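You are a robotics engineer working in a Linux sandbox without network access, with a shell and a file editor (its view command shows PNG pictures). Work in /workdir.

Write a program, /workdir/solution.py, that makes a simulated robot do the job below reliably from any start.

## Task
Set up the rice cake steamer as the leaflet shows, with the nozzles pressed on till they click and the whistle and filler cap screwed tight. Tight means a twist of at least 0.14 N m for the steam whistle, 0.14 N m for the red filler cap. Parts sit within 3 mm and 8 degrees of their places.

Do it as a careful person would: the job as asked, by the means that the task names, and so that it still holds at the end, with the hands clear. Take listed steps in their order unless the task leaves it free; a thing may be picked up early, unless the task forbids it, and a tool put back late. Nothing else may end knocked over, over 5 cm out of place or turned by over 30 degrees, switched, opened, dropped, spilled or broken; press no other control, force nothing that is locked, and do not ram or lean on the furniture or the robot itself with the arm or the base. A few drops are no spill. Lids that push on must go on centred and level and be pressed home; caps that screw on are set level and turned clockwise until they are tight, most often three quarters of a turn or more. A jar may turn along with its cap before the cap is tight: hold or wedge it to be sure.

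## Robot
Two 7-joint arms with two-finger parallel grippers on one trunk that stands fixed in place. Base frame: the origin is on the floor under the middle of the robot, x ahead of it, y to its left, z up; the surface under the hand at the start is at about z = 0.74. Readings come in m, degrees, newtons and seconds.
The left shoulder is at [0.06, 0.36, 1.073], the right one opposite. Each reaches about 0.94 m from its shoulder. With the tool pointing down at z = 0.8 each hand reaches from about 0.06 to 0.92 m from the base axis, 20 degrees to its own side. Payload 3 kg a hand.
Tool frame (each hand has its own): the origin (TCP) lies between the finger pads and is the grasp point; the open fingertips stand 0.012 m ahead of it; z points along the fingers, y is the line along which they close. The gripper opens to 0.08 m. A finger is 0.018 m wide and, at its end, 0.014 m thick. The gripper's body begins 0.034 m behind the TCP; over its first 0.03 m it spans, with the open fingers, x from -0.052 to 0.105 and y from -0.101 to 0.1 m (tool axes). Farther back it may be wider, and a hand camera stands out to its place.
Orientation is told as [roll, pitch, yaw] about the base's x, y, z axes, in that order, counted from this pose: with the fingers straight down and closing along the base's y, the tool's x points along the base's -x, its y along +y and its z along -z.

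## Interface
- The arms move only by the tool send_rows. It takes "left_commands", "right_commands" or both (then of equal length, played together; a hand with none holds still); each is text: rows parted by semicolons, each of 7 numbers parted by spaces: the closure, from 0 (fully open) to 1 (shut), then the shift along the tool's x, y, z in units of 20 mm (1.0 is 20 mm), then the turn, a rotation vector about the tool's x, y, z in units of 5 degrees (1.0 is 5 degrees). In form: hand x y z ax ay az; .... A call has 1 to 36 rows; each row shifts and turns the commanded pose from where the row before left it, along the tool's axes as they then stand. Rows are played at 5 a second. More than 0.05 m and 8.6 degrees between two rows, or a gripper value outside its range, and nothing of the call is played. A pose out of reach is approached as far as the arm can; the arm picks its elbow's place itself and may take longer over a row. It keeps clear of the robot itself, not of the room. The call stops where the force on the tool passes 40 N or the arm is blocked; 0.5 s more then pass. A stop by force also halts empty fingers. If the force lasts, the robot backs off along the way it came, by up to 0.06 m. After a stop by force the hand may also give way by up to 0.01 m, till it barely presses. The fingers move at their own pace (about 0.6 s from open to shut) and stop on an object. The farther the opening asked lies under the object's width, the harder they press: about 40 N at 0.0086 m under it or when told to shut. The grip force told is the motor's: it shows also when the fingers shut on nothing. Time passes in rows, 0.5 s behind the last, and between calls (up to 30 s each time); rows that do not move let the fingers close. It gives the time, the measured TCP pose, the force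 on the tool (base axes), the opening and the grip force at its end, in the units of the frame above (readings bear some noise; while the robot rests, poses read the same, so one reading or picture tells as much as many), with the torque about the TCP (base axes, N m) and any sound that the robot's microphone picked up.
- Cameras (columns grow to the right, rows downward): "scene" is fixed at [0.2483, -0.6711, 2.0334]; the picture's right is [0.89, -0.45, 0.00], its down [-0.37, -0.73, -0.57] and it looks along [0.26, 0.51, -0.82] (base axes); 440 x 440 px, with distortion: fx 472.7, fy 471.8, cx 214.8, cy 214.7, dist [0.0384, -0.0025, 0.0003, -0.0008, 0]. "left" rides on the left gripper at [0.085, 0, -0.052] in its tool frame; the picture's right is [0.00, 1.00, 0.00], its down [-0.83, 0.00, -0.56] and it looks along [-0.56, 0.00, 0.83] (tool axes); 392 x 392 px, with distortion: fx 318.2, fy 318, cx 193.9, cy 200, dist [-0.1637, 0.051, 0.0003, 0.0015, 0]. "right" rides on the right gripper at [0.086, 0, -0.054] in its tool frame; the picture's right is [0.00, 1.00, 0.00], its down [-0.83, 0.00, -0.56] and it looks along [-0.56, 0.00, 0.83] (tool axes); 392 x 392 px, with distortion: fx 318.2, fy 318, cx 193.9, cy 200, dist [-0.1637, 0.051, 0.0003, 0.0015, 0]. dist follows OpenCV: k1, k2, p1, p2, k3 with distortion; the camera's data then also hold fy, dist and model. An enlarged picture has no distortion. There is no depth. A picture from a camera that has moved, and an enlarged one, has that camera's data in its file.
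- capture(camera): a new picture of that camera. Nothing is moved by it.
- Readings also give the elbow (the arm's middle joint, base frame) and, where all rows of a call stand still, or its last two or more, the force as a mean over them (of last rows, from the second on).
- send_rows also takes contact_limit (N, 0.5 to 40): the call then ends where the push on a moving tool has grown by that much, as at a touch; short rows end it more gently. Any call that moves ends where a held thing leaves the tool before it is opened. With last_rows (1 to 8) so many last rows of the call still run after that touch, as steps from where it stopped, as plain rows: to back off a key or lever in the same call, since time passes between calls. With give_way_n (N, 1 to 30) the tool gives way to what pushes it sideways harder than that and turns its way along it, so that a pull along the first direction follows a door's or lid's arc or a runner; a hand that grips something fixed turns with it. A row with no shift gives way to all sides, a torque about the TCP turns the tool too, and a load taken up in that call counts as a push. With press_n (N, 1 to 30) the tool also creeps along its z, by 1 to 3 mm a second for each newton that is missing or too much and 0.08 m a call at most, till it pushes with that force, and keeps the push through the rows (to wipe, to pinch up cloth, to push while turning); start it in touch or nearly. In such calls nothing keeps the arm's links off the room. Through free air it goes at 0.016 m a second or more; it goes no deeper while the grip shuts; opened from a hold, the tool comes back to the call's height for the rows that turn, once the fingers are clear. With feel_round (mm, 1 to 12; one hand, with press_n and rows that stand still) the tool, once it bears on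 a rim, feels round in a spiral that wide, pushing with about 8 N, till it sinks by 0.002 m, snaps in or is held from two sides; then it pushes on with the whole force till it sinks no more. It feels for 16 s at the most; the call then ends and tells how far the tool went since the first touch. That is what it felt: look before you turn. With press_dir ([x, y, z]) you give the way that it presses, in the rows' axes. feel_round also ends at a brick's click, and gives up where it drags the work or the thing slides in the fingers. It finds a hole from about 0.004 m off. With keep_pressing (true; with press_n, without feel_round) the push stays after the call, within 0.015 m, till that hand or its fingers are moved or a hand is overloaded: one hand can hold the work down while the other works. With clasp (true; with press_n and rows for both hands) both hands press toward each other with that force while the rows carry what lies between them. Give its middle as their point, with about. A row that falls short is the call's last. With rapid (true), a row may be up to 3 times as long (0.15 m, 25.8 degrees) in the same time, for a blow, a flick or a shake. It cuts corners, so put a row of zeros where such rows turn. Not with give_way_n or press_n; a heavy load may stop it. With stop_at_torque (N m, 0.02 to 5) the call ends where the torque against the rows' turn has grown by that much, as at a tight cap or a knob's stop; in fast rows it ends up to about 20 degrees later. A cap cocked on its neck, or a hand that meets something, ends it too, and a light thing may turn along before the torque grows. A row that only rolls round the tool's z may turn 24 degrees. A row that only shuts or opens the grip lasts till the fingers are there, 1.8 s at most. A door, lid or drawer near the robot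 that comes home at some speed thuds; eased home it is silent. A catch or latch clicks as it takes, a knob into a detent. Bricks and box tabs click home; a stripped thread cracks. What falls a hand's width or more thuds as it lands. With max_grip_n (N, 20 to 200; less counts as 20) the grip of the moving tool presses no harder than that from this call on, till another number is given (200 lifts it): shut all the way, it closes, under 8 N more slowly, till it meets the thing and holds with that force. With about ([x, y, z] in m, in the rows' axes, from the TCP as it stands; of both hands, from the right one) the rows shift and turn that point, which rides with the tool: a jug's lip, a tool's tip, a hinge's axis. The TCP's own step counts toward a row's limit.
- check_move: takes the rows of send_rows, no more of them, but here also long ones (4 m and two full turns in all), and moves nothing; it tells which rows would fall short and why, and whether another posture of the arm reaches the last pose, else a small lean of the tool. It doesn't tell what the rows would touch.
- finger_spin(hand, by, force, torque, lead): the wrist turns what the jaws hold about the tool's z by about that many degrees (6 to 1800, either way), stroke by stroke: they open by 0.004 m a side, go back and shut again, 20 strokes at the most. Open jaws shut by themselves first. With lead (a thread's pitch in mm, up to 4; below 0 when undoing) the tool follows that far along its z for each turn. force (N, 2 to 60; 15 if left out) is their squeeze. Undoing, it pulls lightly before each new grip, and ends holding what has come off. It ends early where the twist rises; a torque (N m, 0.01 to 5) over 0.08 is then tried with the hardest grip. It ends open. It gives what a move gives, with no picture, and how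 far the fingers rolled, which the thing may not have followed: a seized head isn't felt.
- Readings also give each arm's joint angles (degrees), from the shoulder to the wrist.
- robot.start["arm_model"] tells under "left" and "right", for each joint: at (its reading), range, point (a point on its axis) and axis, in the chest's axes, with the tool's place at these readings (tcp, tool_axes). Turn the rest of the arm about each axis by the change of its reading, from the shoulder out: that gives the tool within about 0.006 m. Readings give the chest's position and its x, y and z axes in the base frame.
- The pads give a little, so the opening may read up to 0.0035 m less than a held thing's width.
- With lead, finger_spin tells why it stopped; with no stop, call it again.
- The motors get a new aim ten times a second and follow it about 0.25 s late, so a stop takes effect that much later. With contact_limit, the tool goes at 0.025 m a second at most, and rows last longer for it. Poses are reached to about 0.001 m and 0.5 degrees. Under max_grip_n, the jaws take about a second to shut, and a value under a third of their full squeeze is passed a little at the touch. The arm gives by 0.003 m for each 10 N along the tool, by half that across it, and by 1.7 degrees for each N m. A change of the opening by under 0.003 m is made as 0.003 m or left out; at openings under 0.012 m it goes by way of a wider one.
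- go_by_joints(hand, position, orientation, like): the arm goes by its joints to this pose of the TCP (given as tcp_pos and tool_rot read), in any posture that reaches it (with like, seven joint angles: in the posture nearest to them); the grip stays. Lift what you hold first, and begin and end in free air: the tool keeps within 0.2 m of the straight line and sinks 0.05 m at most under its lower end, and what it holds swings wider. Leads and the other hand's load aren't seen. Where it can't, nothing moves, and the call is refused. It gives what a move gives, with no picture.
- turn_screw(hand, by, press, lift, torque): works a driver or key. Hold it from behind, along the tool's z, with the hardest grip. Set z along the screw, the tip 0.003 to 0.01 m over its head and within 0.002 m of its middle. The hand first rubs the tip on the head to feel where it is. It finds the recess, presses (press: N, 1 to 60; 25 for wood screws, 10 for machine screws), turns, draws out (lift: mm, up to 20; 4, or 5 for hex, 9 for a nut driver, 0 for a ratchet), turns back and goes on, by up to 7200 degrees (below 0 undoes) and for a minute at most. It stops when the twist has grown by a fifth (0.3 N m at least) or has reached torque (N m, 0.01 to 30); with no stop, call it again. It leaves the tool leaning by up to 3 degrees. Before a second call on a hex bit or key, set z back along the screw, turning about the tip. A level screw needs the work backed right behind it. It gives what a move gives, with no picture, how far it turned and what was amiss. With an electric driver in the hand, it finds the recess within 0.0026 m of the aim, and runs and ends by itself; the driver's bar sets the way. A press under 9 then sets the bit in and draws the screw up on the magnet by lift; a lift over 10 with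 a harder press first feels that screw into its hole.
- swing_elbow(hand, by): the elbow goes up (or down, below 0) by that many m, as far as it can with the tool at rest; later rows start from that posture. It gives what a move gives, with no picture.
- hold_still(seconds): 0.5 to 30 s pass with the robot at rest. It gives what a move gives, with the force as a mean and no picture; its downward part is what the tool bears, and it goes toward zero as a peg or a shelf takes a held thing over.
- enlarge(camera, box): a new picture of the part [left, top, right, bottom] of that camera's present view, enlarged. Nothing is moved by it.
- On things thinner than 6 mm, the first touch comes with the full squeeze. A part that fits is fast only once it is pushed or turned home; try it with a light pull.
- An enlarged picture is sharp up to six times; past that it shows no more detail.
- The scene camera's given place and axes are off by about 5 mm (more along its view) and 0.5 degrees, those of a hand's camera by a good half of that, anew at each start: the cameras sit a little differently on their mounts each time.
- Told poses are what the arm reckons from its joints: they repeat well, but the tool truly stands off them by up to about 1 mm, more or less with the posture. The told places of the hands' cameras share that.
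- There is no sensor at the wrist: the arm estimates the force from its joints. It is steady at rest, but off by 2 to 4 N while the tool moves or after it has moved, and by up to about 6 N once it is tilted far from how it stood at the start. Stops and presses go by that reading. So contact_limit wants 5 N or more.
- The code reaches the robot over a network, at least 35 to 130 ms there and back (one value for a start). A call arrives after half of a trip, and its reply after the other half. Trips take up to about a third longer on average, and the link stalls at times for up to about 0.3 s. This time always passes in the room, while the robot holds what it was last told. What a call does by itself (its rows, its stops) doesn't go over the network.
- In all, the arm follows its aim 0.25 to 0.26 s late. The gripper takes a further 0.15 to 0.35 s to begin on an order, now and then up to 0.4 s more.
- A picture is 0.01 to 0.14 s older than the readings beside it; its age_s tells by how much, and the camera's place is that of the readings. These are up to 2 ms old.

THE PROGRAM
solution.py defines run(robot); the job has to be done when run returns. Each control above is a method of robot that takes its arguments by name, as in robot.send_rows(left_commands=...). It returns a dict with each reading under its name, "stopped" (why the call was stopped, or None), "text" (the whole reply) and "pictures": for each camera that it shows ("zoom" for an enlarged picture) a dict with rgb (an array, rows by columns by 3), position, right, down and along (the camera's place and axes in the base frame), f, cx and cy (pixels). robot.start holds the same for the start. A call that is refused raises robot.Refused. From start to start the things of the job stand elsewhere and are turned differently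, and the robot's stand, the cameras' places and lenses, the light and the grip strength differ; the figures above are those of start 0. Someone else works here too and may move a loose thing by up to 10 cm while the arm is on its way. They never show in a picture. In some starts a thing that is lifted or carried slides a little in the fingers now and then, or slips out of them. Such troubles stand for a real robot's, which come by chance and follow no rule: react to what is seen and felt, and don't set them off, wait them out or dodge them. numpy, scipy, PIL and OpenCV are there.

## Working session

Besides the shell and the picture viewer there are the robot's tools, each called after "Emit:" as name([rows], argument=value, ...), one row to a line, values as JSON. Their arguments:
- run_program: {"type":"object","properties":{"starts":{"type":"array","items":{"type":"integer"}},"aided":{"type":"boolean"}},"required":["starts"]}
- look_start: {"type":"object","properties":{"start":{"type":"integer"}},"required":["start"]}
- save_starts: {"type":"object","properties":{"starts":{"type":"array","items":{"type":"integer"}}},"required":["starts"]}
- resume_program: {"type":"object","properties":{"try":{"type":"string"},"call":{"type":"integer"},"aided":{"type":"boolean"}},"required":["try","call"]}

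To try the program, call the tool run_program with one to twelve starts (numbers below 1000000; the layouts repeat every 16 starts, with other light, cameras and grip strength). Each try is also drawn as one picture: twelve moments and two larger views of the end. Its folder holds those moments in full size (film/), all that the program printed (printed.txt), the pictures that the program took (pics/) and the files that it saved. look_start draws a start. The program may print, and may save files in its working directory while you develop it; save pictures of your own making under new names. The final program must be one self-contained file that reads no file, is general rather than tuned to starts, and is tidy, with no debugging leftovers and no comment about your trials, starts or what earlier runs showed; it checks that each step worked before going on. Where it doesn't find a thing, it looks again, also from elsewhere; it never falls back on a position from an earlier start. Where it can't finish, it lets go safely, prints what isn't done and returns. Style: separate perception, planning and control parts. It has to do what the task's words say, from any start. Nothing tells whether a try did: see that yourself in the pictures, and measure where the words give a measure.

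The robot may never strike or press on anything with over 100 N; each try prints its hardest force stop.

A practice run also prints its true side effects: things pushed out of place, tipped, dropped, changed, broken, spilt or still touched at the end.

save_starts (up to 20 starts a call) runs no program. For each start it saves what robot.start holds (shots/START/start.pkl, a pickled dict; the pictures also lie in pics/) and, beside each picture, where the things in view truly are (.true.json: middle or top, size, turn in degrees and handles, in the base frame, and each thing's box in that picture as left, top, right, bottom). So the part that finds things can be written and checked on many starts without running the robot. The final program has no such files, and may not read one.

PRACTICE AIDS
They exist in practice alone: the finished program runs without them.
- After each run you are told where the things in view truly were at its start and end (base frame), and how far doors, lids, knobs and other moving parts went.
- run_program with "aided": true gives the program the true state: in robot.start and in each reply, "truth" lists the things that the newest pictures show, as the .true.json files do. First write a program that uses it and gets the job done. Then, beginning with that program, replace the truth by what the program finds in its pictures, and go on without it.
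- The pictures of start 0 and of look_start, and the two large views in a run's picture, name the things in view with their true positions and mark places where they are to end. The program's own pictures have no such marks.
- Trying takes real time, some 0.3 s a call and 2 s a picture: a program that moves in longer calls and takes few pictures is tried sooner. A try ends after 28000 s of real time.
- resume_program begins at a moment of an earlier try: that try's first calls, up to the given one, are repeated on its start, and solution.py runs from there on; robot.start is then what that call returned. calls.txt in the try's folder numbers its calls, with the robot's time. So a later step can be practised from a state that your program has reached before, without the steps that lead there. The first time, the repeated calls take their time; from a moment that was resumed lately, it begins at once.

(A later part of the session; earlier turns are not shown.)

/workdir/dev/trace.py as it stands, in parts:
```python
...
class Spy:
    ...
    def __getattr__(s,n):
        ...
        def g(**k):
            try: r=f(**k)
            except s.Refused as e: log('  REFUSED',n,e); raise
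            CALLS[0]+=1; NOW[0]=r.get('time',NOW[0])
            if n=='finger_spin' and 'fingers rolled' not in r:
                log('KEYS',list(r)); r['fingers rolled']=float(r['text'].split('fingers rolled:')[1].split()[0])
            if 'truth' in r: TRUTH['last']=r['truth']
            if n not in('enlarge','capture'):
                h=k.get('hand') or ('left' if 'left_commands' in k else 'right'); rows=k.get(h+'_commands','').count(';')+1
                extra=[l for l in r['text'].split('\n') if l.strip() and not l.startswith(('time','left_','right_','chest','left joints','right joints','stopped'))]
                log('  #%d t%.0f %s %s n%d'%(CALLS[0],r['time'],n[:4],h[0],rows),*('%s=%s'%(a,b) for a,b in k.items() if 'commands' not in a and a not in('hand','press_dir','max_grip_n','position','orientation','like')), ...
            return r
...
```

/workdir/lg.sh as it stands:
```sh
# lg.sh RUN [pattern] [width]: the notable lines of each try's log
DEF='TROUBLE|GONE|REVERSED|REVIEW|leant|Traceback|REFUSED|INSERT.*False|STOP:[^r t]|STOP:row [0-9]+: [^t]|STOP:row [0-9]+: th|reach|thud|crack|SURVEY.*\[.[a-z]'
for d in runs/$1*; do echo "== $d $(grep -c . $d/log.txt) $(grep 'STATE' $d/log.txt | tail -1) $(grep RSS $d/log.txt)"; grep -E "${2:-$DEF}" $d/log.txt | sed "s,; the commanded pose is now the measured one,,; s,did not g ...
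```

Emit:
run_program(starts=[35,36,40,41,42,45,59,62])

```text
start 35: the program ran to its end; ended at 855 s after 586 calls; force stops 0; side effects: none; picture: runs/018_start35/film.png
truly, at the start (base frame, m): steamer boiler middle [0.55, 0.242, 0.782], turned 31.0 degrees; steamer lid middle [0.724, 0.599, 0.76], turned 86.0 degrees; cake strainer middle [0.52, -0.096, 0.748], turned -62.0 degrees; bamboo mould middle [0.596, 0.044, 0.776], turned -151.0 degrees; cake strainer middle [0.618, -0.105, 0.748], turned -72.0 degrees; bamboo mould middle [0.463, -0.031, 0.776], turned -175.0 degrees; cake strainer middle [0.786, -0.25, 0.748], turned 77.0 degrees; bamboo mould middle [0.564, -0.212, 0.776], turned 109.0 degrees; cake strainer middle [0.508, 0.072, 0.748], turned -117.0 degrees; bamboo mould middle [0.718, -0.341, 0.776], turned -26.0 degrees; cake pusher middle [0.67, -0.215, 0.803], turned -90.0 degrees; steam nozzle middle [0.583, 0.449, 0.749], turned 164.0 degrees; steam nozzle middle [0.464, 0.56, 0.749], turned -134.0 degrees; steam nozzle middle [0.505, 0.457, 0.749], turned 23.0 degrees; steam nozzle middle [0.549, 0.534, 0.749], turned 74.0 degrees; steam whistle middle [0.817, 0.094, 0.75], turned 97.0 degrees
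truly, at the end (base frame, m): steamer boiler middle [0.551, 0.242, 0.782], turned 31.0 degrees; steamer lid middle [0.55, 0.243, 0.837], turned -149.0 degrees; bamboo mould middle [0.611, 0.316, 0.868], turned -105.0 degrees; bamboo mould middle [0.559, 0.285, 0.868], turned -130.0 degrees; bamboo mould middle [0.457, 0.225, 0.868], turned -102.0 degrees; cake strainer middle [0.457, 0.225, 0.849], turned -176.0 degrees; bamboo mould middle [0.507, 0.255, 0.868], turned 123.0 degrees; cake pusher middle [0.474, 0.157, 0.887], turned -29.0 degrees; steam nozzle middle [0.611, 0.317, 0.837], turned -30.0 degrees; steam nozzle middle [0.508, 0.255, 0.838], turned 134.0 degrees; steam nozzle middle [0.559, 0.286, 0.838], turned 105.0 degrees; steam whistle middle [0.52, 0.186, 0.858], turned 102.0 degrees; red filler cap middle [0.644, 0.261, 0.835], turned -71.0 degrees
The steamer is set up.

start 36: the program ran to its end; ended at 1265 s after 1081 calls; force stops 0; side effects: none; picture: runs/018_start36/film.png
truly, at the start (base frame, m): steamer boiler middle [0.519, -0.042, 0.782], turned 158.0 degrees; steamer lid middle [0.845, 0.401, 0.76], turned -65.0 degrees; cake strainer middle [0.628, -0.512, 0.748], turned -72.0 degrees; bamboo mould middle [0.753, -0.116, 0.776], turned -172.0 degrees; cake strainer middle [0.731, -0.424, 0.748], turned -89.0 degrees; bamboo mould middle [0.554, -0.41, 0.776], turned -59.0 degrees; cake strainer middle [0.853, -0.298, 0.748], turned -95.0 degrees; bamboo mould middle [0.762, -0.479, 0.776], turned -153.0 degrees; cake strainer middle [0.746, -0.202, 0.748], turned 6.0 degrees; bamboo mould middle [0.531, -0.274, 0.776], turned -80.0 degrees; cake pusher middle [0.654, -0.408, 0.803], turned -94.0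 degrees; steam nozzle middle [0.797, 0.023, 0.749], turned -29.0 degrees; steam nozzle middle [0.67, 0.226, 0.749], turned -175.0 degrees; steam nozzle middle [0.41, 0.291, 0.749], turned 46.0 degrees; steam whistle middle [0.465, -0.192, 0.75], turned -177.0 degrees; red filler cap middle [0.369, -0.333, 0.747], turned 135.0 degrees
truly, at the end (base frame, m): steamer boiler middle [0.519, -0.042, 0.782], turned 158.0 degrees; steamer lid middle [0.519, -0.043, 0.837], turned -22.0 degrees; bamboo mould middle [0.479, -0.061, 0.868], turned -15.0 degrees; bamboo mould middle [0.533, -0.084, 0.868], turned 38.0 degrees; cake strainer middle [0.59, -0.106, 0.848], turned 65.0 degrees; cake strainer middle [0.48, -0.061, 0.848], turned -162.0 degrees; bamboo mould middle [0.589, -0.106, 0.868], turned -112.0 degrees; cake pusher middle [0.632, -0.051, 0.887], turned -157.0 degrees; steam nozzle middle [0.59, -0.107, 0.837], turned -111.0 degrees; steam nozzle middle [0.424, -0.038, 0.837], turned -125.0 degrees; steam nozzle middle [0.479, -0.061, 0.837], turned -20.0 degrees; steam nozzle middle [0.535, -0.084, 0.837], turned 11.0 degrees; steam whistle middle [0.583, -0.032, 0.858], turned 67.0 degrees; red filler cap middle [0.369, -0.333, 0.747], turned 135.0 degrees
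Trouble with the filler cap: the left arm does not reach where it was sent.
Trouble with the filler cap: the left arm does not reach where it was sent.
Trouble with the filler cap: the left arm does not reach where it was sent.
Trouble with the filler cap: the left arm does not reach where it was sent.
Trouble with the filler cap: the left arm does not reach where it was sent.
Trouble with the filler cap: the left arm does not reach where it was sent.
Trouble with the nozzle: the right arm did not get through (stopped in row 5 (right hand): the held thing left the tool; the commanded pose is now the measured one).
Trouble with the strainer: the strainer is not where it was.
Not done: filler cap (the left arm does not reach where it was sent).

start 40: the program ran to its end; ended at 1107 s after 731 calls; force stops 0; side effects: none; picture: runs/018_start40/film.png
truly, at the start (base frame, m): steamer boiler middle [0.634, 0.158, 0.782], turned -88.0 degrees; steamer lid middle [0.683, 0.53, 0.76], turned -91.0 degrees; cake strainer middle [0.711, -0.273, 0.748], turned -47.0 degrees; bamboo mould middle [0.539, -0.037, 0.776], turned -29.0 degrees; cake strainer middle [0.858, -0.097, 0.748], turned -141.0 degrees; bamboo mould middle [0.795, 0.155, 0.776], turned -23.0 degrees; cake strainer middle [0.639, -0.313, 0.748], turned 159.0 degrees; bamboo mould middle [0.528, -0.182, 0.776], turned -164.0 degrees; cake strainer middle [0.807, -0.108, 0.748], turned 27.0 degrees; bamboo mould middle [0.434, -0.234, 0.776], turned -78.0 degrees; cake pusher middle [0.663, -0.243, 0.803], turned -93.0 degrees; steam nozzle middle [0.507, 0.062, 0.749], turned -100.0 degrees; steam nozzle middle [0.548, 0.391, 0.749], turned 127.0 degrees; steam nozzle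 middle [0.518, 0.135, 0.749], turned 69.0 degrees; steam nozzle middle [0.404, 0.216, 0.749], turned 82.0 degrees; steam whistle middle [0.765, -0.107, 0.75], turned 72.0 degrees
truly, at the end (base frame, m): steamer boiler middle [0.667, 0.176, 0.782], turned -86.0 degrees; steamer lid middle [0.666, 0.177, 0.837], turned 94.0 degrees; bamboo mould middle [0.703, 0.089, 0.868], turned -21.0 degrees; cake strainer middle [0.692, 0.269, 0.848], turned -2.0 degrees; bamboo mould middle [0.691, 0.27, 0.868], turned 101.0 degrees; bamboo mould middle [0.695, 0.209, 0.868], turned -67.0 degrees; bamboo mould middle [0.699, 0.149, 0.868], turned 176.0 degrees; cake pusher middle [0.624, 0.283, 0.887], turned 52.0 degrees; steam nozzle middle [0.704, 0.09, 0.837], turned -145.0 degrees; steam nozzle middle [0.696, 0.209, 0.837], turned -18.0 degrees; steam nozzle middle [0.7, 0.149, 0.837], turned 98.0 degrees; steam nozzle middle [0.692, 0.269, 0.838], turned 73.0 degrees; steam whistle middle [0.629, 0.23, 0.858], turned -132.0 degrees; red filler cap middle [0.639, 0.085, 0.835], turned -74.0 degrees
Trouble with the lid: the lid does not go into its place.
The steamer is set up.

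start 41: the program ran to its end; ended at 1207 s after 828 calls; force stops 0; side effects: none; picture: runs/018_start41/film.png
truly, at the start (base frame, m): steamer boiler middle [0.556, 0.111, 0.782], turned -175.0 degrees; steamer lid middle [0.738, 0.423, 0.76], turned 76.0 degrees; cake strainer middle [0.587, -0.452, 0.748], turned 12.0 degrees; bamboo mould middle [0.519, -0.339, 0.776], turned 168.0 degrees; cake strainer middle [0.602, -0.166, 0.748], turned -77.0 degrees; bamboo mould middle [0.844, -0.397, 0.776], turned -7.0 degrees; cake strainer middle [0.771, -0.244, 0.748], turned -40.0 degrees; bamboo mould middle [0.339, -0.121, 0.776], turned 39.0 degrees; cake strainer middle [0.683, -0.426, 0.748], turned -165.0 degrees; bamboo mould middle [0.817, -0.314, 0.776], turned -108.0 degrees; cake pusher middle [0.665, -0.36, 0.803], turned -101.0 degrees; steam nozzle middle [0.589, 0.346, 0.749], turned 135.0 degrees; steam nozzle middle [0.509, 0.236, 0.749], turned -124.0 degrees; steam nozzle middle [0.432, 0.44, 0.749], turned -51.0 degrees; steam nozzle middle [0.515, 0.341, 0.749], turned 5.0 degrees; steam whistle middle [0.482, -0.06, 0.75], turned 48.0 degrees
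truly, at the end (base frame, m): steamer boiler middle [0.555, 0.111, 0.782], turned -175.0 degrees; steamer lid middle [0.554, 0.112, 0.837], turned -175.0 degrees; bamboo mould middle [0.522, 0.141, 0.868], turned -98.0 degrees; bamboo mould middle [0.463, 0.136, 0.868], turned 120.0 degrees; bamboo mould middle [0.641, 0.152, 0.868], turned 83.0 degrees; bamboo mould middle [0.581, 0.146, 0.868], turned 98.0 degrees; cake pusher middle [0.45, 0.065, 0.887], turned -177.0 degrees; steam nozzle middle [0.641, 0.152, 0.837], turned -100.0 degrees; steam nozzle middle [0.462, 0.135, 0.838], turned 119.0 degrees; steam nozzle middle [0.521, 0.141, 0.837], turned -109.0 degrees; steam nozzle middle [0.581, 0.146, 0.837], turned -169.0 degrees; steam whistle middle [0.502, 0.073, 0.858], turned 1.0 degrees; red filler cap middle [0.647, 0.087, 0.835], turned 142.0 degrees
Trouble with the whistle: the lid is not where it was.
Trouble with the pusher: the pusher does not sit where it should.
The steamer is set up.

start 42: the program ran to its end; ended at 1049 s after 709 calls; force stops 0; side effects: none; picture: runs/018_start42/film.png
truly, at the start (base frame, m): steamer boiler middle [0.66, 0.002, 0.782], turned -90.0 degrees; steamer lid middle [0.818, 0.38, 0.76], turned 50.0 degrees; cake strainer middle [0.478, -0.015, 0.748], turned -4.0 degrees; bamboo mould middle [0.799, -0.161, 0.776], turned -36.0 degrees; cake strainer middle [0.613, -0.515, 0.748], turned 62.0 degrees; bamboo mould middle [0.48, -0.197, 0.776], turned -18.0 degrees; cake strainer middle [0.616, -0.206, 0.748], turned -143.0 degrees; bamboo mould middle [0.809, -0.341, 0.776], turned 0.0 degrees; cake strainer middle [0.801, -0.41, 0.748], turned 155.0 degrees; bamboo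 mould middle [0.456, -0.102, 0.776], turned -12.0 degrees; cake pusher middle [0.708, -0.403, 0.803], turned -89.0 degrees; steam nozzle middle [0.793, 0.095, 0.749], turned -108.0 degrees; steam nozzle middle [0.598, 0.277, 0.749], turned 38.0 degrees; steam nozzle middle [0.561, 0.394, 0.749], turned -27.0 degrees; steam nozzle middle [0.392, 0.168, 0.749], turned 52.0 degrees; steam whistle middle [0.878, -0.275, 0.75], turned 51.0 degrees
truly, at the end (base frame, m): steamer boiler middle [0.659, 0.002, 0.782], turned -90.0 degrees; steamer lid middle [0.659, 0.002, 0.837], turned 90.0 degrees; cake strainer middle [0.691, 0.031, 0.848], turned 55.0 degrees; bamboo mould middle [0.69, 0.093, 0.868], turned -39.0 degrees; bamboo mould middle [0.689, -0.087, 0.868], turned -120.0 degrees; bamboo mould middle [0.689, -0.028, 0.868], turned -10.0 degrees; cake pusher middle [0.623, 0.11, 0.887], turned 76.0 degrees; steam nozzle middle [0.691, 0.092, 0.837], turned -70.0 degrees; steam nozzle middle [0.691, -0.028, 0.837], turned -48.0 degrees; steam nozzle middle [0.691, 0.032, 0.837], turned -101.0 degrees; steam nozzle middle [0.69, -0.088, 0.837], turned 93.0 degrees; steam whistle middle [0.625, 0.057, 0.858], turned 95.0 degrees; red filler cap middle [0.625, -0.088, 0.835], turned -63.0 degrees
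Trouble with the filler cap: the filler cap is not where it was.
The steamer is set up.

start 45: the program ran to its end; ended at 1381 s after 1030 calls; force stops 0; side effects: none; picture: runs/018_start45/film.png
truly, at the start (base frame, m): steamer boiler middle [0.622, -0.014, 0.782], turned -5.0 degrees; steamer lid middle [0.858, 0.34, 0.76], turned -177.0 degrees; cake strainer middle [0.883, -0.369, 0.748], turned 112.0 degrees; bamboo mould middle [0.576, -0.235, 0.776], turned -126.0 degrees; cake strainer middle [0.928, -0.301, 0.748], turned 167.0 degrees; bamboo mould middle [0.776, -0.417, 0.776], turned 173.0 degrees; cake strainer middle [0.522, -0.335, 0.748], turned 119.0 degrees; bamboo mould middle [0.584, -0.428, 0.776], turned -5.0 degrees; cake strainer middle [0.78, -0.487, 0.748], turned 165.0 degrees; bamboo mould middle [0.538, -0.535, 0.776], turned 144.0 degrees; cake pusher middle [0.687, -0.422, 0.803], turned -94.0 degrees; steam nozzle middle [0.628, 0.43, 0.749], turned 87.0 degrees; steam nozzle middle [0.568, 0.185, 0.749], turned -84.0 degrees; steam nozzle middle [0.711, 0.461, 0.749], turned 24.0 degrees; steam nozzle middle [0.528, 0.42, 0.749], turned -63.0 degrees; steam whistle middle [0.856, -0.217, 0.75], turned -99.0 degrees
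truly, at the end (base frame, m): steamer boiler middle [0.624, 0.009, 0.782], turned -6.0 degrees; steamer lid middle [0.625, 0.009, 0.837], turned 174.0 degrees; bamboo mould middle [0.563, -0.117, 0.759], turned -109.0 degrees; cake strainer middle [0.538, 0.05, 0.848], turned 101.0 degrees; bamboo mould middle [0.598, 0.045, 0.868], turned -42.0 degrees; cake pusher middle [0.514, -0.016, 0.887], turned -116.0 degrees; steam nozzle middle [0.717, 0.032, 0.837], turned -82.0 degrees; steam nozzle middle [0.598, 0.044, 0.838], turned -88.0 degrees; steam nozzle middle [0.658, 0.038, 0.837], turned -39.0 degrees; steam nozzle middle [0.538, 0.05, 0.837], turned -54.0 degrees; steam whistle middle [0.567, -0.019, 0.858], turned -65.0 degrees; red filler cap middle [0.711, -0.032, 0.835], turned -6.0 degrees
Trouble with the mould: the right arm did not get through (stopped in row 7 (right hand): the held thing left the tool; the commanded pose is now the measured one).
Trouble with the mould: no hand can get at the mould.
Trouble with the mould: no hand can get at the mould.
Trouble with the mould: no hand can get at the mould.
Trouble with the mould: no hand can get at the mould.
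Trouble with the mould: no hand can get at the mould.
Trouble with the mould: no hand can get at the mould.
Not done: mould 4 (no hand can get at the mould).

start 59: the program ran to its end; ended at 1025 s after 632 calls; force stops 0; side effects: none; picture: runs/018_start59/film.png
truly, at the start (base frame, m): steamer boiler middle [0.669, 0.195, 0.782], turned 178.0 degrees; steamer lid middle [0.764, 0.484, 0.76], turned 54.0 degrees; cake strainer middle [0.798, -0.231, 0.763], turned 54.0 degrees; bamboo mould middle [0.563, 0.034, 0.776], turned 8.0 degrees; cake strainer middle [0.582, -0.382, 0.748], turned -16.0 degrees; bamboo mould middle [0.522, -0.234, 0.776], turned 141.0 degrees; cake strainer middle [0.554, -0.047, 0.748], turned 52.0 degrees; bamboo mould middle [0.77, -0.316, 0.776], turned 40.0 degrees; cake strainer middle [0.746, -0.175, 0.748], turned 82.0 degrees; bamboo mould middle [0.885, -0.253, 0.776], turned 39.0 degrees; cake pusher middle [0.664, -0.297, 0.803], turned -79.0 degrees; steam nozzle middle [0.458, -0.006, 0.749], turned -139.0 degrees; steam nozzle middle [0.471, 0.072, 0.749], turned 121.0 degrees; steam nozzle middle [0.579, 0.326, 0.749], turned 170.0 degrees; steam nozzle middle [0.365, 0.169, 0.749], turned 29.0 degrees; steam whistle middle [0.65, 0.037, 0.75], turned 91.0 degrees
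truly, at the end (base frame, m): steamer boiler middle [0.669, 0.195, 0.782], turned 178.0 degrees; steamer lid middle [0.669, 0.195, 0.837], turned 178.0 degrees; bamboo mould middle [0.761, 0.223, 0.868], turned -52.0 degrees; bamboo mould middle [0.702, 0.225, 0.868], turned -145.0 degrees; bamboo mould middle [0.641, 0.228, 0.868], turned 113.0 degrees; bamboo mould middle [0.581, 0.231, 0.868], turned 54.0 degrees; cake pusher middle [0.561, 0.163, 0.887], turned 10.0 degrees; steam nozzle middle [0.761, 0.223, 0.837], turned -97.0 degrees; steam nozzle middle [0.701, 0.226, 0.838], turned 163.0 degrees; steam nozzle middle [0.581, 0.23, 0.838], turned -120.0 degrees; steam nozzle middle [0.641, 0.228, 0.837], turned 26.0 degrees; steam whistle middle [0.613, 0.163, 0.858], turned -128.0 degrees; red filler cap middle [0.758, 0.158, 0.835], turned 155.0 degrees
The steamer is set up.

start 62: the program ran to its end; ended at 1380 s after 973 calls; force stops 1, the hardest at 40 N; side effects: none; picture: runs/018_start62/film.png
truly, at the start (base frame, m): steamer boiler middle [0.601, 0.155, 0.782], turned 6.0 degrees; steamer lid middle [0.766, 0.429, 0.76], turned -81.0 degrees; cake strainer middle [0.514, -0.064, 0.748], turned -117.0 degrees; bamboo mould middle [0.798, 0.064, 0.776], turned 21.0 degrees; cake strainer middle [0.589, 0.0, 0.748], turned -25.0 degrees; bamboo mould middle [0.8, -0.003, 0.776], turned 5.0 degrees; cake strainer middle [0.6, -0.135, 0.748], turned -16.0 degrees; bamboo mould middle [0.495, -0.234, 0.776], turned -132.0 degrees; cake strainer middle [0.818, -0.132, 0.748], turned -106.0 degrees; bamboo mould middle [0.81, -0.39, 0.776], turned -39.0 degrees; cake pusher middle [0.676, -0.239, 0.803], turned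 -95.0 degrees; steam nozzle middle [0.635, 0.386, 0.749], turned 1.0 degrees; steam nozzle middle [0.62, 0.477, 0.749], turned -6.0 degrees; steam nozzle middle [0.583, 0.572, 0.749], turned 56.0 degrees; steam nozzle middle [0.525, 0.359, 0.749], turned 164.0 degrees; steam whistle middle [0.791, 0.173, 0.75], turned -98.0 degrees
truly, at the end (base frame, m): steamer boiler middle [0.552, 0.129, 0.782], turned 5.0 degrees; steamer lid middle [0.551, 0.13, 0.837], turned -175.0 degrees; bamboo mould middle [0.518, 0.16, 0.868], turned 177.0 degrees; bamboo mould middle [0.458, 0.154, 0.868], turned -64.0 degrees; bamboo mould middle [0.636, 0.17, 0.868], turned -21.0 degrees; cake pusher middle [0.448, 0.084, 0.887], turned 116.0 degrees; steam nozzle middle [0.638, 0.17, 0.837], turned -144.0 degrees; steam nozzle middle [0.578, 0.164, 0.837], turned 89.0 degrees; steam nozzle middle [0.518, 0.159, 0.838], turned 167.0 degrees; steam nozzle middle [0.458, 0.153, 0.838], turned 50.0 degrees
Trouble with the lid: the lid does not go into its place.
Trouble with the filler cap: the filler cap is not where it was.
Trouble with the filler cap: the filler cap cannot be set in as it is held.
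Trouble with the mould: the left arm did not get through (stopped in row 7 (left hand): the held thing left the tool; the commanded pose is now the measured one).
The steamer is set up.
```

```bash
cd /workdir && N=9 bash lg.sh 018 'TROUBLE|GONE|REVERSED|REVIEW|leant|KEYS|REFUSED|INSERT.*False|force on the tool pass|reach|crack|PLAN.*(slide|set down)' 170; grep -h "fing . " runs/018*/log.txt | sed 's/.*lead=\([-0-9.]*\).* w[0-9./]* /\1 /; s/the twist at the wrist rose to the torque asked for//; s/fingers rolled: //; s/strokes.*//' | tr '\n' '|'
```

```text
== runs/018_start35 547 STATE 586 end cpu 77 real 1103 RSS 250
== runs/018_start36 795 STATE 1075 end cpu 144 real 1494 RSS 259
  #107 t93 send l n23 [384.3 -300.9 914.1] [0.6, 0.8, -164.2] F [0.2, 0.1, -0.4] w33.5/0  left hand out of reach, approached as far as the arm can: row 20 (row 20: the ar
TROUBLE do the left arm does not reach where it was sent
  #108 t93 send l n4 [384.4 -300.8 914.3] [0.6, 0.8, -164.1] F [0.3, 0.1, -0.3] w33.5/0  left hand out of reach, approached as far as the arm can: row 1 (row 1: the arm w
  REFUSED go_by_joints it found no way there; nothing moved
  #174 t155 send l n26 [369.0 -263.4 935.6] [-0.4, -0.8, -165.4] F [0.5, 0.5, 0.7] w79.7/0  left hand out of reach, approached as far as the arm can: row 23 (row 23: the 
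TROUBLE do the left arm does not reach where it was sent
  #175 t157 send l n4 [368.6 -263.9 935.3] [-0.4, -0.8, -165.3] F [0.6, 0.8, 0.7] w79.7/0  left hand out of reach, approached as far as the arm can: row 1 (row 1: the arm
  REFUSED go_by_joints it found no way there; nothing moved
  #241 t221 send l n26 [368.9 -263.4 936.5] [-0.2, -0.7, -165.2] F [0.4, -0.8, 0.1] w79.7/0  left hand out of reach, approached as far as the arm can: row 23 (row 23: the
== runs/018_start40 638 STATE 731 end cpu 166 real 1461 RSS 255
INSERT lid False [-3.8 6.5 6.0](-0.1 0.0 -0.4) lean1
TROUBLE do the lid does not go into its place
PLAN strainer [856.4 -97.8 748.5] t0 set down right lean16 op35 c3.6/12.5
PLAN lid [693.6 177.0 836.2] t0 slide left lean55 op32 c8.9/15.2
== runs/018_start41 733 STATE 828 end cpu 104 real 1618 RSS 260
PLAN whistle [481.8 -59.7 750.3] t97 set down right lean0 op36 c3.8/21.4
TROUBLE do the lid is not where it was
TROUBLE do the pusher does not sit where it should
INSERT pusher False [-0.5 -0.1 14.5](0.0 -0.1 -0.4) lean1
INSERT pusher False [0.8 -0.6 14.9](0.2 -0.2 -0.0) lean2
== runs/018_start42 631 STATE 709 end cpu 105 real 1346 RSS 261
TROUBLE do the filler cap is not where it was
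PLAN mould [809.4 -341.5 776.0] t0 set down right lean0 op47 c1.6/29.6
PLAN whistle [878.8 -275.3 750.3] t97 set down right lean20 op24 c4.0/23.2
== runs/018_start45 775 STATE 1030 end cpu 229 real 1744 RSS 263
TROUBLE do the right arm did not get through (stopped in row 7 (right hand): the held thing left the tool)
PLAN lid [620.9 -12.4 836.3] t0 slide right lean50 op32 c8.2/13.8
TROUBLE do no hand can get at the mould
== runs/018_start59 588 STATE 632 end cpu 103 real 1286 RSS 249
PLAN strainer [798.2 -231.8 762.7] t0 set down right lean0 op35 c1.6/3.6
PLAN whistle [650.6 36.4 750.4] t96 set down right lean0 op48 c5.5/23.3
== runs/018_start62 790 STATE 973 end cpu 192 real 1676 RSS 259
INSERT lid False [-1.4 0.4 8.2](0.0 0.1 0.0) lean1
TROUBLE do the lid does not go into its place
GONE 35 ['filler cap [935.5 -293.5 747.1] t0']
TROUBLE do the filler cap is not where it was
GONE 52 ['filler cap [935.2 -293.2 747.1] t0']
TROUBLE do the filler cap cannot be set in as it is held
PLAN whistle [793.8 172.6 750.4] t96 set down left lean15 op52 c19.0/34.6
  #716 t1049 send r n5 contact_limit=6 [516.3 158.8 859.3] [-0.4, 0.3, -175.4] F [-1.2, 1.7, 0.7] w24.3/34 STOP:row 4: the force on the tool passed its limit at 40 N (the
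TROUBLE do the left arm did not get through (stopped in row 7 (left hand): the held thing left the tool)
2 STOP: 696.0 |1.2  1000.0 |1.2 STOP: 61.0 |1.2  1000.0 |1.2 STOP: 70.0 |2 STOP: 701.0 |1.2 STOP: 1061.0 |2 STOP: 702.0 |1.2 STOP: 1118.0 |1.2 STOP: 168.0 |2 STOP: 674.0 |1.2  1120.0 |1.2 STOP: 193.0 |2 STOP: 711.0 |1.2 STOP: 1072.0 |2 STOP: 702.0 |1.2  980.0 |1.2 STOP: 93.0 |2 STOP: 701.0 |2 STOP: 2.0 |1.2  990.0 |1.2 STOP: 84.0 |
```

```bash
cd /workdir && ls && wc -l src/* && cat src/42_plan.py
```

```text
both.sh
build.py
data
dev
e1.py
e2.py
ed.py
final.py
lg.sh
mont.py
pics
runs
seg.sh
sf.py
shots
sm.py
solution.py
src
st.py
start0
t1.py
t10.py
t11.py
t12.py
t13.py
t14.py
t15.py
t16.py
t17.py
t18.py
t19.py
t2.py
t20.py
t21.py
t22.py
t23.py
t3.py
t4.py
t5.py
t6.py
t7.py
t8.py
t9.py
tfind.py
tmap.py
tmp
tplan.py
truth.py
    83 src/00_head.py
   106 src/10_shape.py
   164 src/12_kinds.py
   196 src/20_view.py
    88 src/25_locate.py
   258 src/30_find.py
   115 src/35_scene.py
   153 src/40_reach.py
   301 src/42_plan.py
   148 src/50_arm.py
   312 src/55_work.py
   114 src/60_job.py
  2038 total
@dataclass
class Grasp:
    tool: np.ndarray
    hold: np.ndarray    # the thing's pose in the tool's frame
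    width: float        # of the thing between the shut pads
    opening: float      # of the fingers on their way down
    cost: float
    side: str = ''


@dataclass
class Transfer:
    thing: Thing = None
    grasp: Grasp = None
    goals: tuple = ()   # the thing's poses that would do, the easiest first
    cost: float = np.inf
    ending: str = 'set down'    # or 'mount', or 'slide' for a thing that is not lifted


PLAY = 9 * MM       # how much wider than a thing the fingers open
SPINS = range(0, 360, 15)
# Ever more thorough searches for a grasp. Each tries turns round the thing, leans of the hand, shifts (mm) of
# the pads off the thing's axis, and slopes of the line along which the fingers close.
SEARCHES = ((SPINS, (0, -8, 8, -16, 16, -26, 26, -38, 38, 46, 54), (0,), (0,)),
            (np.arange(0, 360, 7.5), range(-40, 56, 5), (0, -3.5, 3.5), (0,)),
            (np.arange(0, 360, 7.5), range(-30, 51, 8), (0, -3.5, 3.5), (-8, 8)))


def tool_at(point, closing, lean, offset, width, floor):
    """The tool with its pads round the point, or as near as the floor lets the fingertips."""
    up = unit(Z - closing * closing[2])
    tool = shift(*point)
    tool[:3, :3] = np.c_[np.cross(closing, up), closing, up]
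    tool = tool @ FINGERS_DOWN @ shift(offset * MM) @ turn(Y, lean) @ shift(z=-PAD_MIDDLE)
    lowest = tool[2, 3] - np.abs(tool[2, :3]) @ (9 * MM, (width + PLAY) / 2 + 14 * MM, 12.3 * MM)
    return shift(z=max(floor + 2.5 * MM - lowest, 0)) @ tool


def grip_lines(thing, spins):
    """The level lines along which the fingers can close on the thing: across its axis, or from end to end.

    Each is (the thing's pose, spun to match; point; direction; width; cost).
    """
    kind, pose = thing.kind, thing.pose
    level = np.cross(Z, pose[:3, 2])
    if length(level) > 0.1 and kind is not LID:
        spins = heading(level @ pose[:3, :3]) + np.array([-90, 90])
    for spin in spins:
        spun = pose @ shift(*np.multiply(kind.grip_axis, MM)) @ turn(Z, spin)
        for rank, (height, width) in enumerate(np.multiply(kind.grips, MM)):
            cost = 2 * abs(np.sin(np.radians(spin))) if kind is LID else rank
            yield pose if kind is LID else spun, transform(spun, height * Z), spun[:3, 1], width, cost
        along = np.cross(spun[:3, 1], Z)
        ends = (transform(pose, kind.shape.corners) - thing.middle) @ along
        if abs(tilt_of(pose) - 90) < 12 and np.ptp(ends) + PLAY < FULL_OPENING:
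            yield spun, thing.middle + along * (ends.min() + ends.max()) / 2, along, round(np.ptp(ends), 4), 3


def grasps(thing, spins=SPINS, leans=(0,), offsets=(0,), slopes=(0,)):
    """The ways to take the thing, with the hand leaning about the line along which its fingers close.

    On a lying rod they may close aslant, as they swing it square.
    """
    shape = thing.kind.shape
    surface = transform(thing.pose, shape.surface(3 * MM))
    floor = thing.bottom
    for line, lean, offset in itertools.product(grip_lines(thing, spins), leans, offsets):
        pose, point, closing, width, cost = line
        tool, opening = tool_at(point, closing, lean, offset, width, floor), width + PLAY
        hold = inverse(tool) @ pose
        if point[2] < floor + 4.5 * MM or not hand_clears(thing.kind, tuple(np.round(hold, 4).flat), width):
            continue
        rod = tilt_of(pose) > 75 and shape.radius > 1.6 * width
        for slant, slope in itertools.product((0, -20, 20, -35, 35, -50, 50) if rod else (0,), slopes):
            if slant or slope:
                skewed = unit(transform(turn(Z, slant), closing) + np.radians(slope) * Z)
                tool = tool_at(point, skewed, lean, offset, width, floor)
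                near = transform(inverse(tool), surface)
                reach = np.abs(near[np.abs(near @ np.cross(tool[2, :3], Y)) < 16 * MM, 1]).max()
                opening = np.ceil((2 * reach + PLAY) / 0.002) * 0.002
            if opening <= FULL_OPENING and pads_cover(transform(inverse(tool), surface), width):
                yield Grasp(tool, hold, width, opening, cost + abs(slant) / 9 + abs(offset) / 3 + abs(slope) / 2)


def pads_cover(points, width):
    """Whether a thing with these points (in the tool's frame) has its full width well inside the pads' edges."""
    inside = points[(np.abs(points[:, 0]) < 7 * MM) & (np.abs(points[:, 2] - 2.5 * MM) < 5.7 * MM), 1]
    return len(inside) > 0 and np.ptp(inside) > 0.9 * width


@functools.lru_cache(maxsize=256)
def hand_clears(kind, hold, width):
    """Whether the hand touches the thing that it holds with nothing but its pads."""
    points = transform(inverse(np.reshape(hold, (4, 4))), hand_points(width + 2 * MM))
    near = length(points - kind.shape.middle) < kind.shape.radius + 5 * MM
    return np.all(kind.shape.distance(points[near]) > 0.5 * MM)


def come_to_rest(kind, pose):
    """The pose that a thing takes when it is let go on the table in this one."""
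    if tilt_of(pose) > kind.sway + 1:
        return shift(z=TABLE_Z - Thing(kind, pose).bottom) @ pose
    return shift(*pose[:2, 3], TABLE_Z) @ turn(Z, heading(pose[:3, 0]))


def cheapest(choices, default=Transfer()):
    return min(choices, key=lambda choice: choice.cost, default=default)


class Planner:
    """Chooses what is carried next, by which hand and in which grasp."""
    EASY = 4.5      # the cost up to which a grasp needs no second thought
    DETOUR = 3      # the cost of setting something down on the way
    SLIDE = 0.03    # how far the steamer is slid to make room
    DROP = 6 * MM   # how far over the table a low thing may be let go, if the fingertips touch first

    def __init__(self, chains, scene):
        self.chains, self.scene = chains, scene
        self.shunned = []       # tool poses that have led to trouble

    def costs(self, sides, relief, poses, openings):
        """The poses' costs for each of the arms, raised where a like pose has led to trouble."""
        alike = [sum(np.allclose(pose, other, atol=(0.35, 0.35, 0.35, 0.015)) for other in self.shunned)
                 for pose in poses]
        return pose_costs([self.chains[side] for side in sides], relief, poses, openings) + 1.5 * np.array(alike)

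    def relief(self, *left_out):
        return Relief(self.scene.table, [thing for thing in self.scene.things if thing not in left_out])

    def picks(self, thing, relief):
        """The grasps that an arm has room for, the easiest first."""
        picks = []
        for search in SEARCHES:
            options = list(grasps(thing, *search))
            costs = self.costs(self.chains, relief, [g.tool for g in options], [g.opening for g in options])
            picks += [replace(grasp, side=side, cost=grasp.cost + cost) for side, row in zip(self.chains, costs)
                      for grasp, cost in zip(options, row) if cost < np.inf]
            if sum(pick.cost < self.EASY or search is not SEARCHES[0] for pick in picks) > 3:
                break
        return sorted(picks, key=lambda pick: pick.cost)

    def put(self, thing, grasp, goals, relief):
        """The transfer of a thing that is held in this grasp."""
        tools = [goal @ inverse(grasp.hold) for goal in goals]
        costs = self.costs([grasp.side], relief, tools, grasp.width + PLAY)[0]
        return Transfer(thing, grasp, [goals[i] for i in np.argsort(costs)], grasp.cost + costs.min(initial=np.inf))

    def transfer(self, thing, picks, goals, relief):
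        """The easiest way to bring a thing to one of the goals."""
        best, tried = Transfer(), set()
        for grasp in itertools.takewhile(lambda grasp: grasp.cost + 1 < best.cost, picks):
            hold = (grasp.side, *np.round(grasp.hold, 3).flat)
            if hold not in tried:
                tried.add(hold)
                best = cheapest([best, self.put(thing, grasp, goals, relief)])
        return best

    def grasp_in_place(self, kind, pose, relief):
        """The easiest grasp from straight above of a part on its seat, or None."""
        options = [grasp for grasp in grasps(Thing(kind, pose)) if not grasp.cost]
        costs = self.costs(self.chains, relief, [g.tool for g in options], options[0].opening)
        return cheapest([replace(grasp, side=side, cost=cost) for side, row in zip(self.chains, costs)
                         for grasp, cost in zip(options, row) if cost < np.inf], None)

    def vantage(self, grasp):
        """A pose from which the hand's camera overlooks the place of the grasp: an upright one, if there is room."""
        chain, over = self.chains[grasp.side], shift(z=0.16) @ grasp.tool
        upright = shift(*over[:3, 3]) @ turn(Z, chain.lean_and_yaw(over)[1]) @ FINGERS_DOWN
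        return upright if self.costs([grasp.side], self.relief(), [upright], FULL_OPENING)[0, 0] < np.inf else over

    def over_steamer(self):
        """The arm and the pose from which a hand's camera looks down on all the seats."""
        lid = self.scene.the(LID).pose
        poses = [lid @ turn(Z, spin) @ shift(0.04, 0, 0.27) @ turn(Y, 20) @ FINGERS_DOWN for spin in SPINS]
        costs = self.costs(self.chains, self.relief(), poses, FULL_OPENING)
        arm, best = np.unravel_index(costs.argmin(), costs.shape)
        return list(self.chains)[arm], poses[best]

    def seat_goals(self, kind, seat):
        """The poses of a part on its seat. The lid goes on so that its two threads can be reached."""
        place = self.scene.place(kind, seat)
        if kind is not LID:
            return [place @ turn(Z, spin) for spin in SPINS]
        goals, relief = [place, place @ turn(Z, 180)], self.relief(self.scene.the(LID))
        return [goal for goal in goals
                if all(self.grasp_in_place(part, goal @ shift(*np.multiply(part.seats[0], MM)), relief)
                       for part in (CAP, WHISTLE))] or goals

    def table_goals(self, kind, tilt, relief):
        """Poses of a tilted thing at free places. A thing that stays lying is laid so that it can be stood up."""
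        rest = shift(z=TABLE_Z + self.DROP * (kind is CAP or abs(tilt) > kind.sway)) @ resting(kind.shape, tilt)
        spots, surface = relief.free_spots(self.chains.values(), kind.shape.radius), kind.shape.surface(6 * MM)
        goals = [shift(*spot) @ turn(Z, bearing) @ rest for spot in spots for bearing in SPINS[::2]]
        goals = [goal for goal in goals if relief.room(transform(goal, surface) + MM * Z) > 7]
        righting = [grasp for grasp in grasps(Thing(kind, rest), leans=(-26,)) if grasp.hold[2, 2] < 0.2]
        if abs(tilt) <= kind.sway or not goals or not righting:
            return goals
        grasp = min(righting, key=lambda grasp: grasp.cost + grasp.hold[2, 2])
        tools = [goal @ inverse(rest) @ grasp.tool for goal in goals]
        costs = self.costs(self.chains, relief, tools, grasp.opening).min(0)
        return [goal for goal, cost in zip(goals, costs) if cost <= costs.min() + 1]

    def staging(self, thing, picks, relief):
        """A transfer to a free place on the table, where the thing then stands as nearly upright as can be."""
        kind = thing.kind
        standing = [np.linspace(-kind.sway, kind.sway, 5 if kind.sway > 20 else 3)] if kind.sway else []
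        for tilts in standing + [(-rest, rest) for rest in kind.rests[1:]] if picks else ():
            options = [self.transfer(thing, picks, self.table_goals(kind, tilt, relief), relief) for tilt in tilts]
            best = cheapest(replace(option, cost=option.cost + 2 * bool(tilt)) for option, tilt in zip(options, tilts))
            if best.thing:
                return best
        return Transfer()

    def laying_down(self, thing, grasp):
        """A transfer of a held thing to the table: as for staging if the hand can do that, else at any tilt."""
        relief = self.relief(thing)
        best = self.staging(thing, [grasp], relief)
        return best if best.thing else cheapest(
            self.transfer(thing, [grasp], self.table_goals(thing.kind, tilt, relief), relief) for tilt in SPINS)

    def relief_round(self, thing, seat, *ignored):
        """The relief for bringing a thing to the seat. The fingers may touch the nozzle that it goes onto."""
        bearer = self.scene.bearer(thing.kind, seat)
        return self.relief(thing, *ignored, bearer if bearer.kind is NOZZLE else None)

    def mounting(self, thing, grasp, seat):
        """The transfer of a held part to its seat."""
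        return self.put(thing, grasp, self.seat_goals(thing.kind, seat), self.relief_round(thing, seat))

    def toward_seat(self, thing, seat, ignored=()):
        """The first transfer on the thing's easiest way to the seat, with the cost of the whole way.

        A lying part with two like ends is stood up first, so that it can be seen which end is up.
        """
        kind, relief = thing.kind, self.relief_round(thing, seat, *ignored)
        picks, goals = self.picks(thing, relief), self.seat_goals(kind, seat)
        doubtful = kind.bore and tilt_of(thing.pose) > 45
        direct = Transfer() if doubtful else replace(self.transfer(thing, picks, goals, relief), ending='mount')
        staging = Transfer() if direct.cost < 2 * self.EASY else self.staging(thing, picks, relief)
        if staging.thing:
            staged = Thing(kind, come_to_rest(kind, staging.goals[0]))
            onward = self.transfer(staged, self.picks(staged, relief), goals, relief).cost
            righted = tilt_of(staged.pose) < tilt_of(thing.pose) - 20
            staging.cost += self.DETOUR + min(onward, 30 if righted else np.inf)
        return cheapest([direct, staging])

    def clearing(self, thing, seat):
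        """A transfer that takes one of the parts which hem the thing in to a free place. The pusher goes last."""
        near = [other for other in self.scene.loose(*PARTS) if 0 < length(other.middle - thing.middle) < 0.5]
        for movable in [other for other in near if other.kind is not PUSHER], near:
            while movable and (wish := self.toward_seat(thing, seat, movable)).thing:
                limb = self.limb_points(wish.grasp)
                in_way = [other for other in movable if Relief(self.scene.table, [other]).room(limb) < 7]
                transfer = cheapest(map(self.aside, in_way))
                if transfer.thing or not in_way:
                    return replace(transfer, cost=transfer.cost + self.DETOUR + wish.cost)
                movable = [other for other in movable if other not in in_way]
        return Transfer()

    def limb_points(self, grasp):
        balls = self.chains[grasp.side].postures(grasp.tool[None])[1][0]
        return np.vstack([transform(grasp.tool, hand_points(grasp.opening)), arm_points(balls)])

    def aside(self, thing):
        thing = self.scene.topmost(thing)
        relief = self.relief(thing)
        return self.staging(thing, self.picks(thing, relief), relief)

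    def sliding(self, thing):
        """A transfer that slides the steamer, by the lid's knob, a little away from a thing that it hems in."""
        scene = self.scene
        lid, boiler, relief = scene.the(LID), scene.the(BOILER), self.relief(thing, *scene.steamer())
        walls = transform(boiler.pose, BOILER.shape.surface(6 * MM))
        if not scene.mounted or length(walls - thing.middle).min() > 0.1:
            return Transfer()
        away = heading(walls[length(walls - thing.middle).argmin()] - thing.middle)
        moves = [shift(*transform(turn(Z, away + aside), self.SLIDE * X)) for aside in (0, -25, 25, -50, 50)]
        goals = [move @ lid.pose for move in moves if relief.room(transform(move, walls) + 3 * MM * Z) > 1
                 and length(transform(move, boiler.middle) - scene.first_seen[BOILER]) < 1.4 * self.SLIDE]
        return replace(self.transfer(lid, self.picks(lid, self.relief(lid)), goals[:1], relief), ending='slide')

    def next_transfer(self, things, seat):
        """What to carry next so that one of the things gets to the seat."""
        bare = [thing for thing in things if self.scene.topmost(thing) is thing]
        best = cheapest(self.toward_seat(thing, seat) for thing in bare) if bare else self.aside(things[0])
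        if not best.thing or best.grasp.cost > self.EASY + self.DETOUR:
            best = cheapest([best, *(self.clearing(thing, seat) for thing in bare)])
        return best if best.thing else self.sliding(things[0])


def post(x, y, lean, yaw=0):
    return shift(x, y, TABLE_Z + 0.43) @ turn(Z, yaw) @ turn(Y, lean) @ FINGERS_DOWN


# Tool poses from which the hands' cameras see the whole table between them, and where an idle hand waits.
LOOKOUTS = {'left': [post(0.48, 0.24, 30), post(0.67, 0.22, 15), post(0.68, 0.54, 15), post(0.48, 0.55, 30)],
            'right': [post(0.48, -0.08, 30), post(0.65, -0.10, 15), post(0.68, -0.40, 15), post(0.48, -0.40, 30)]}
OTHER_LOOKOUTS = {
    'left': [post(0.36, 0.30, 32), post(0.76, 0.34, 0), post(0.72, 0.62, 0, 25), post(0.45, 0.66, 30, 30)],
    'right': [post(0.36, -0.05, 32), post(0.66, 0.02, 0), post(0.76, -0.28, 0), post(0.38, -0.35, 32, -20)]}
PARKED = {'left': post(0.36, 0.50, 10), 'right': post(0.36, -0.40, 10)}
```

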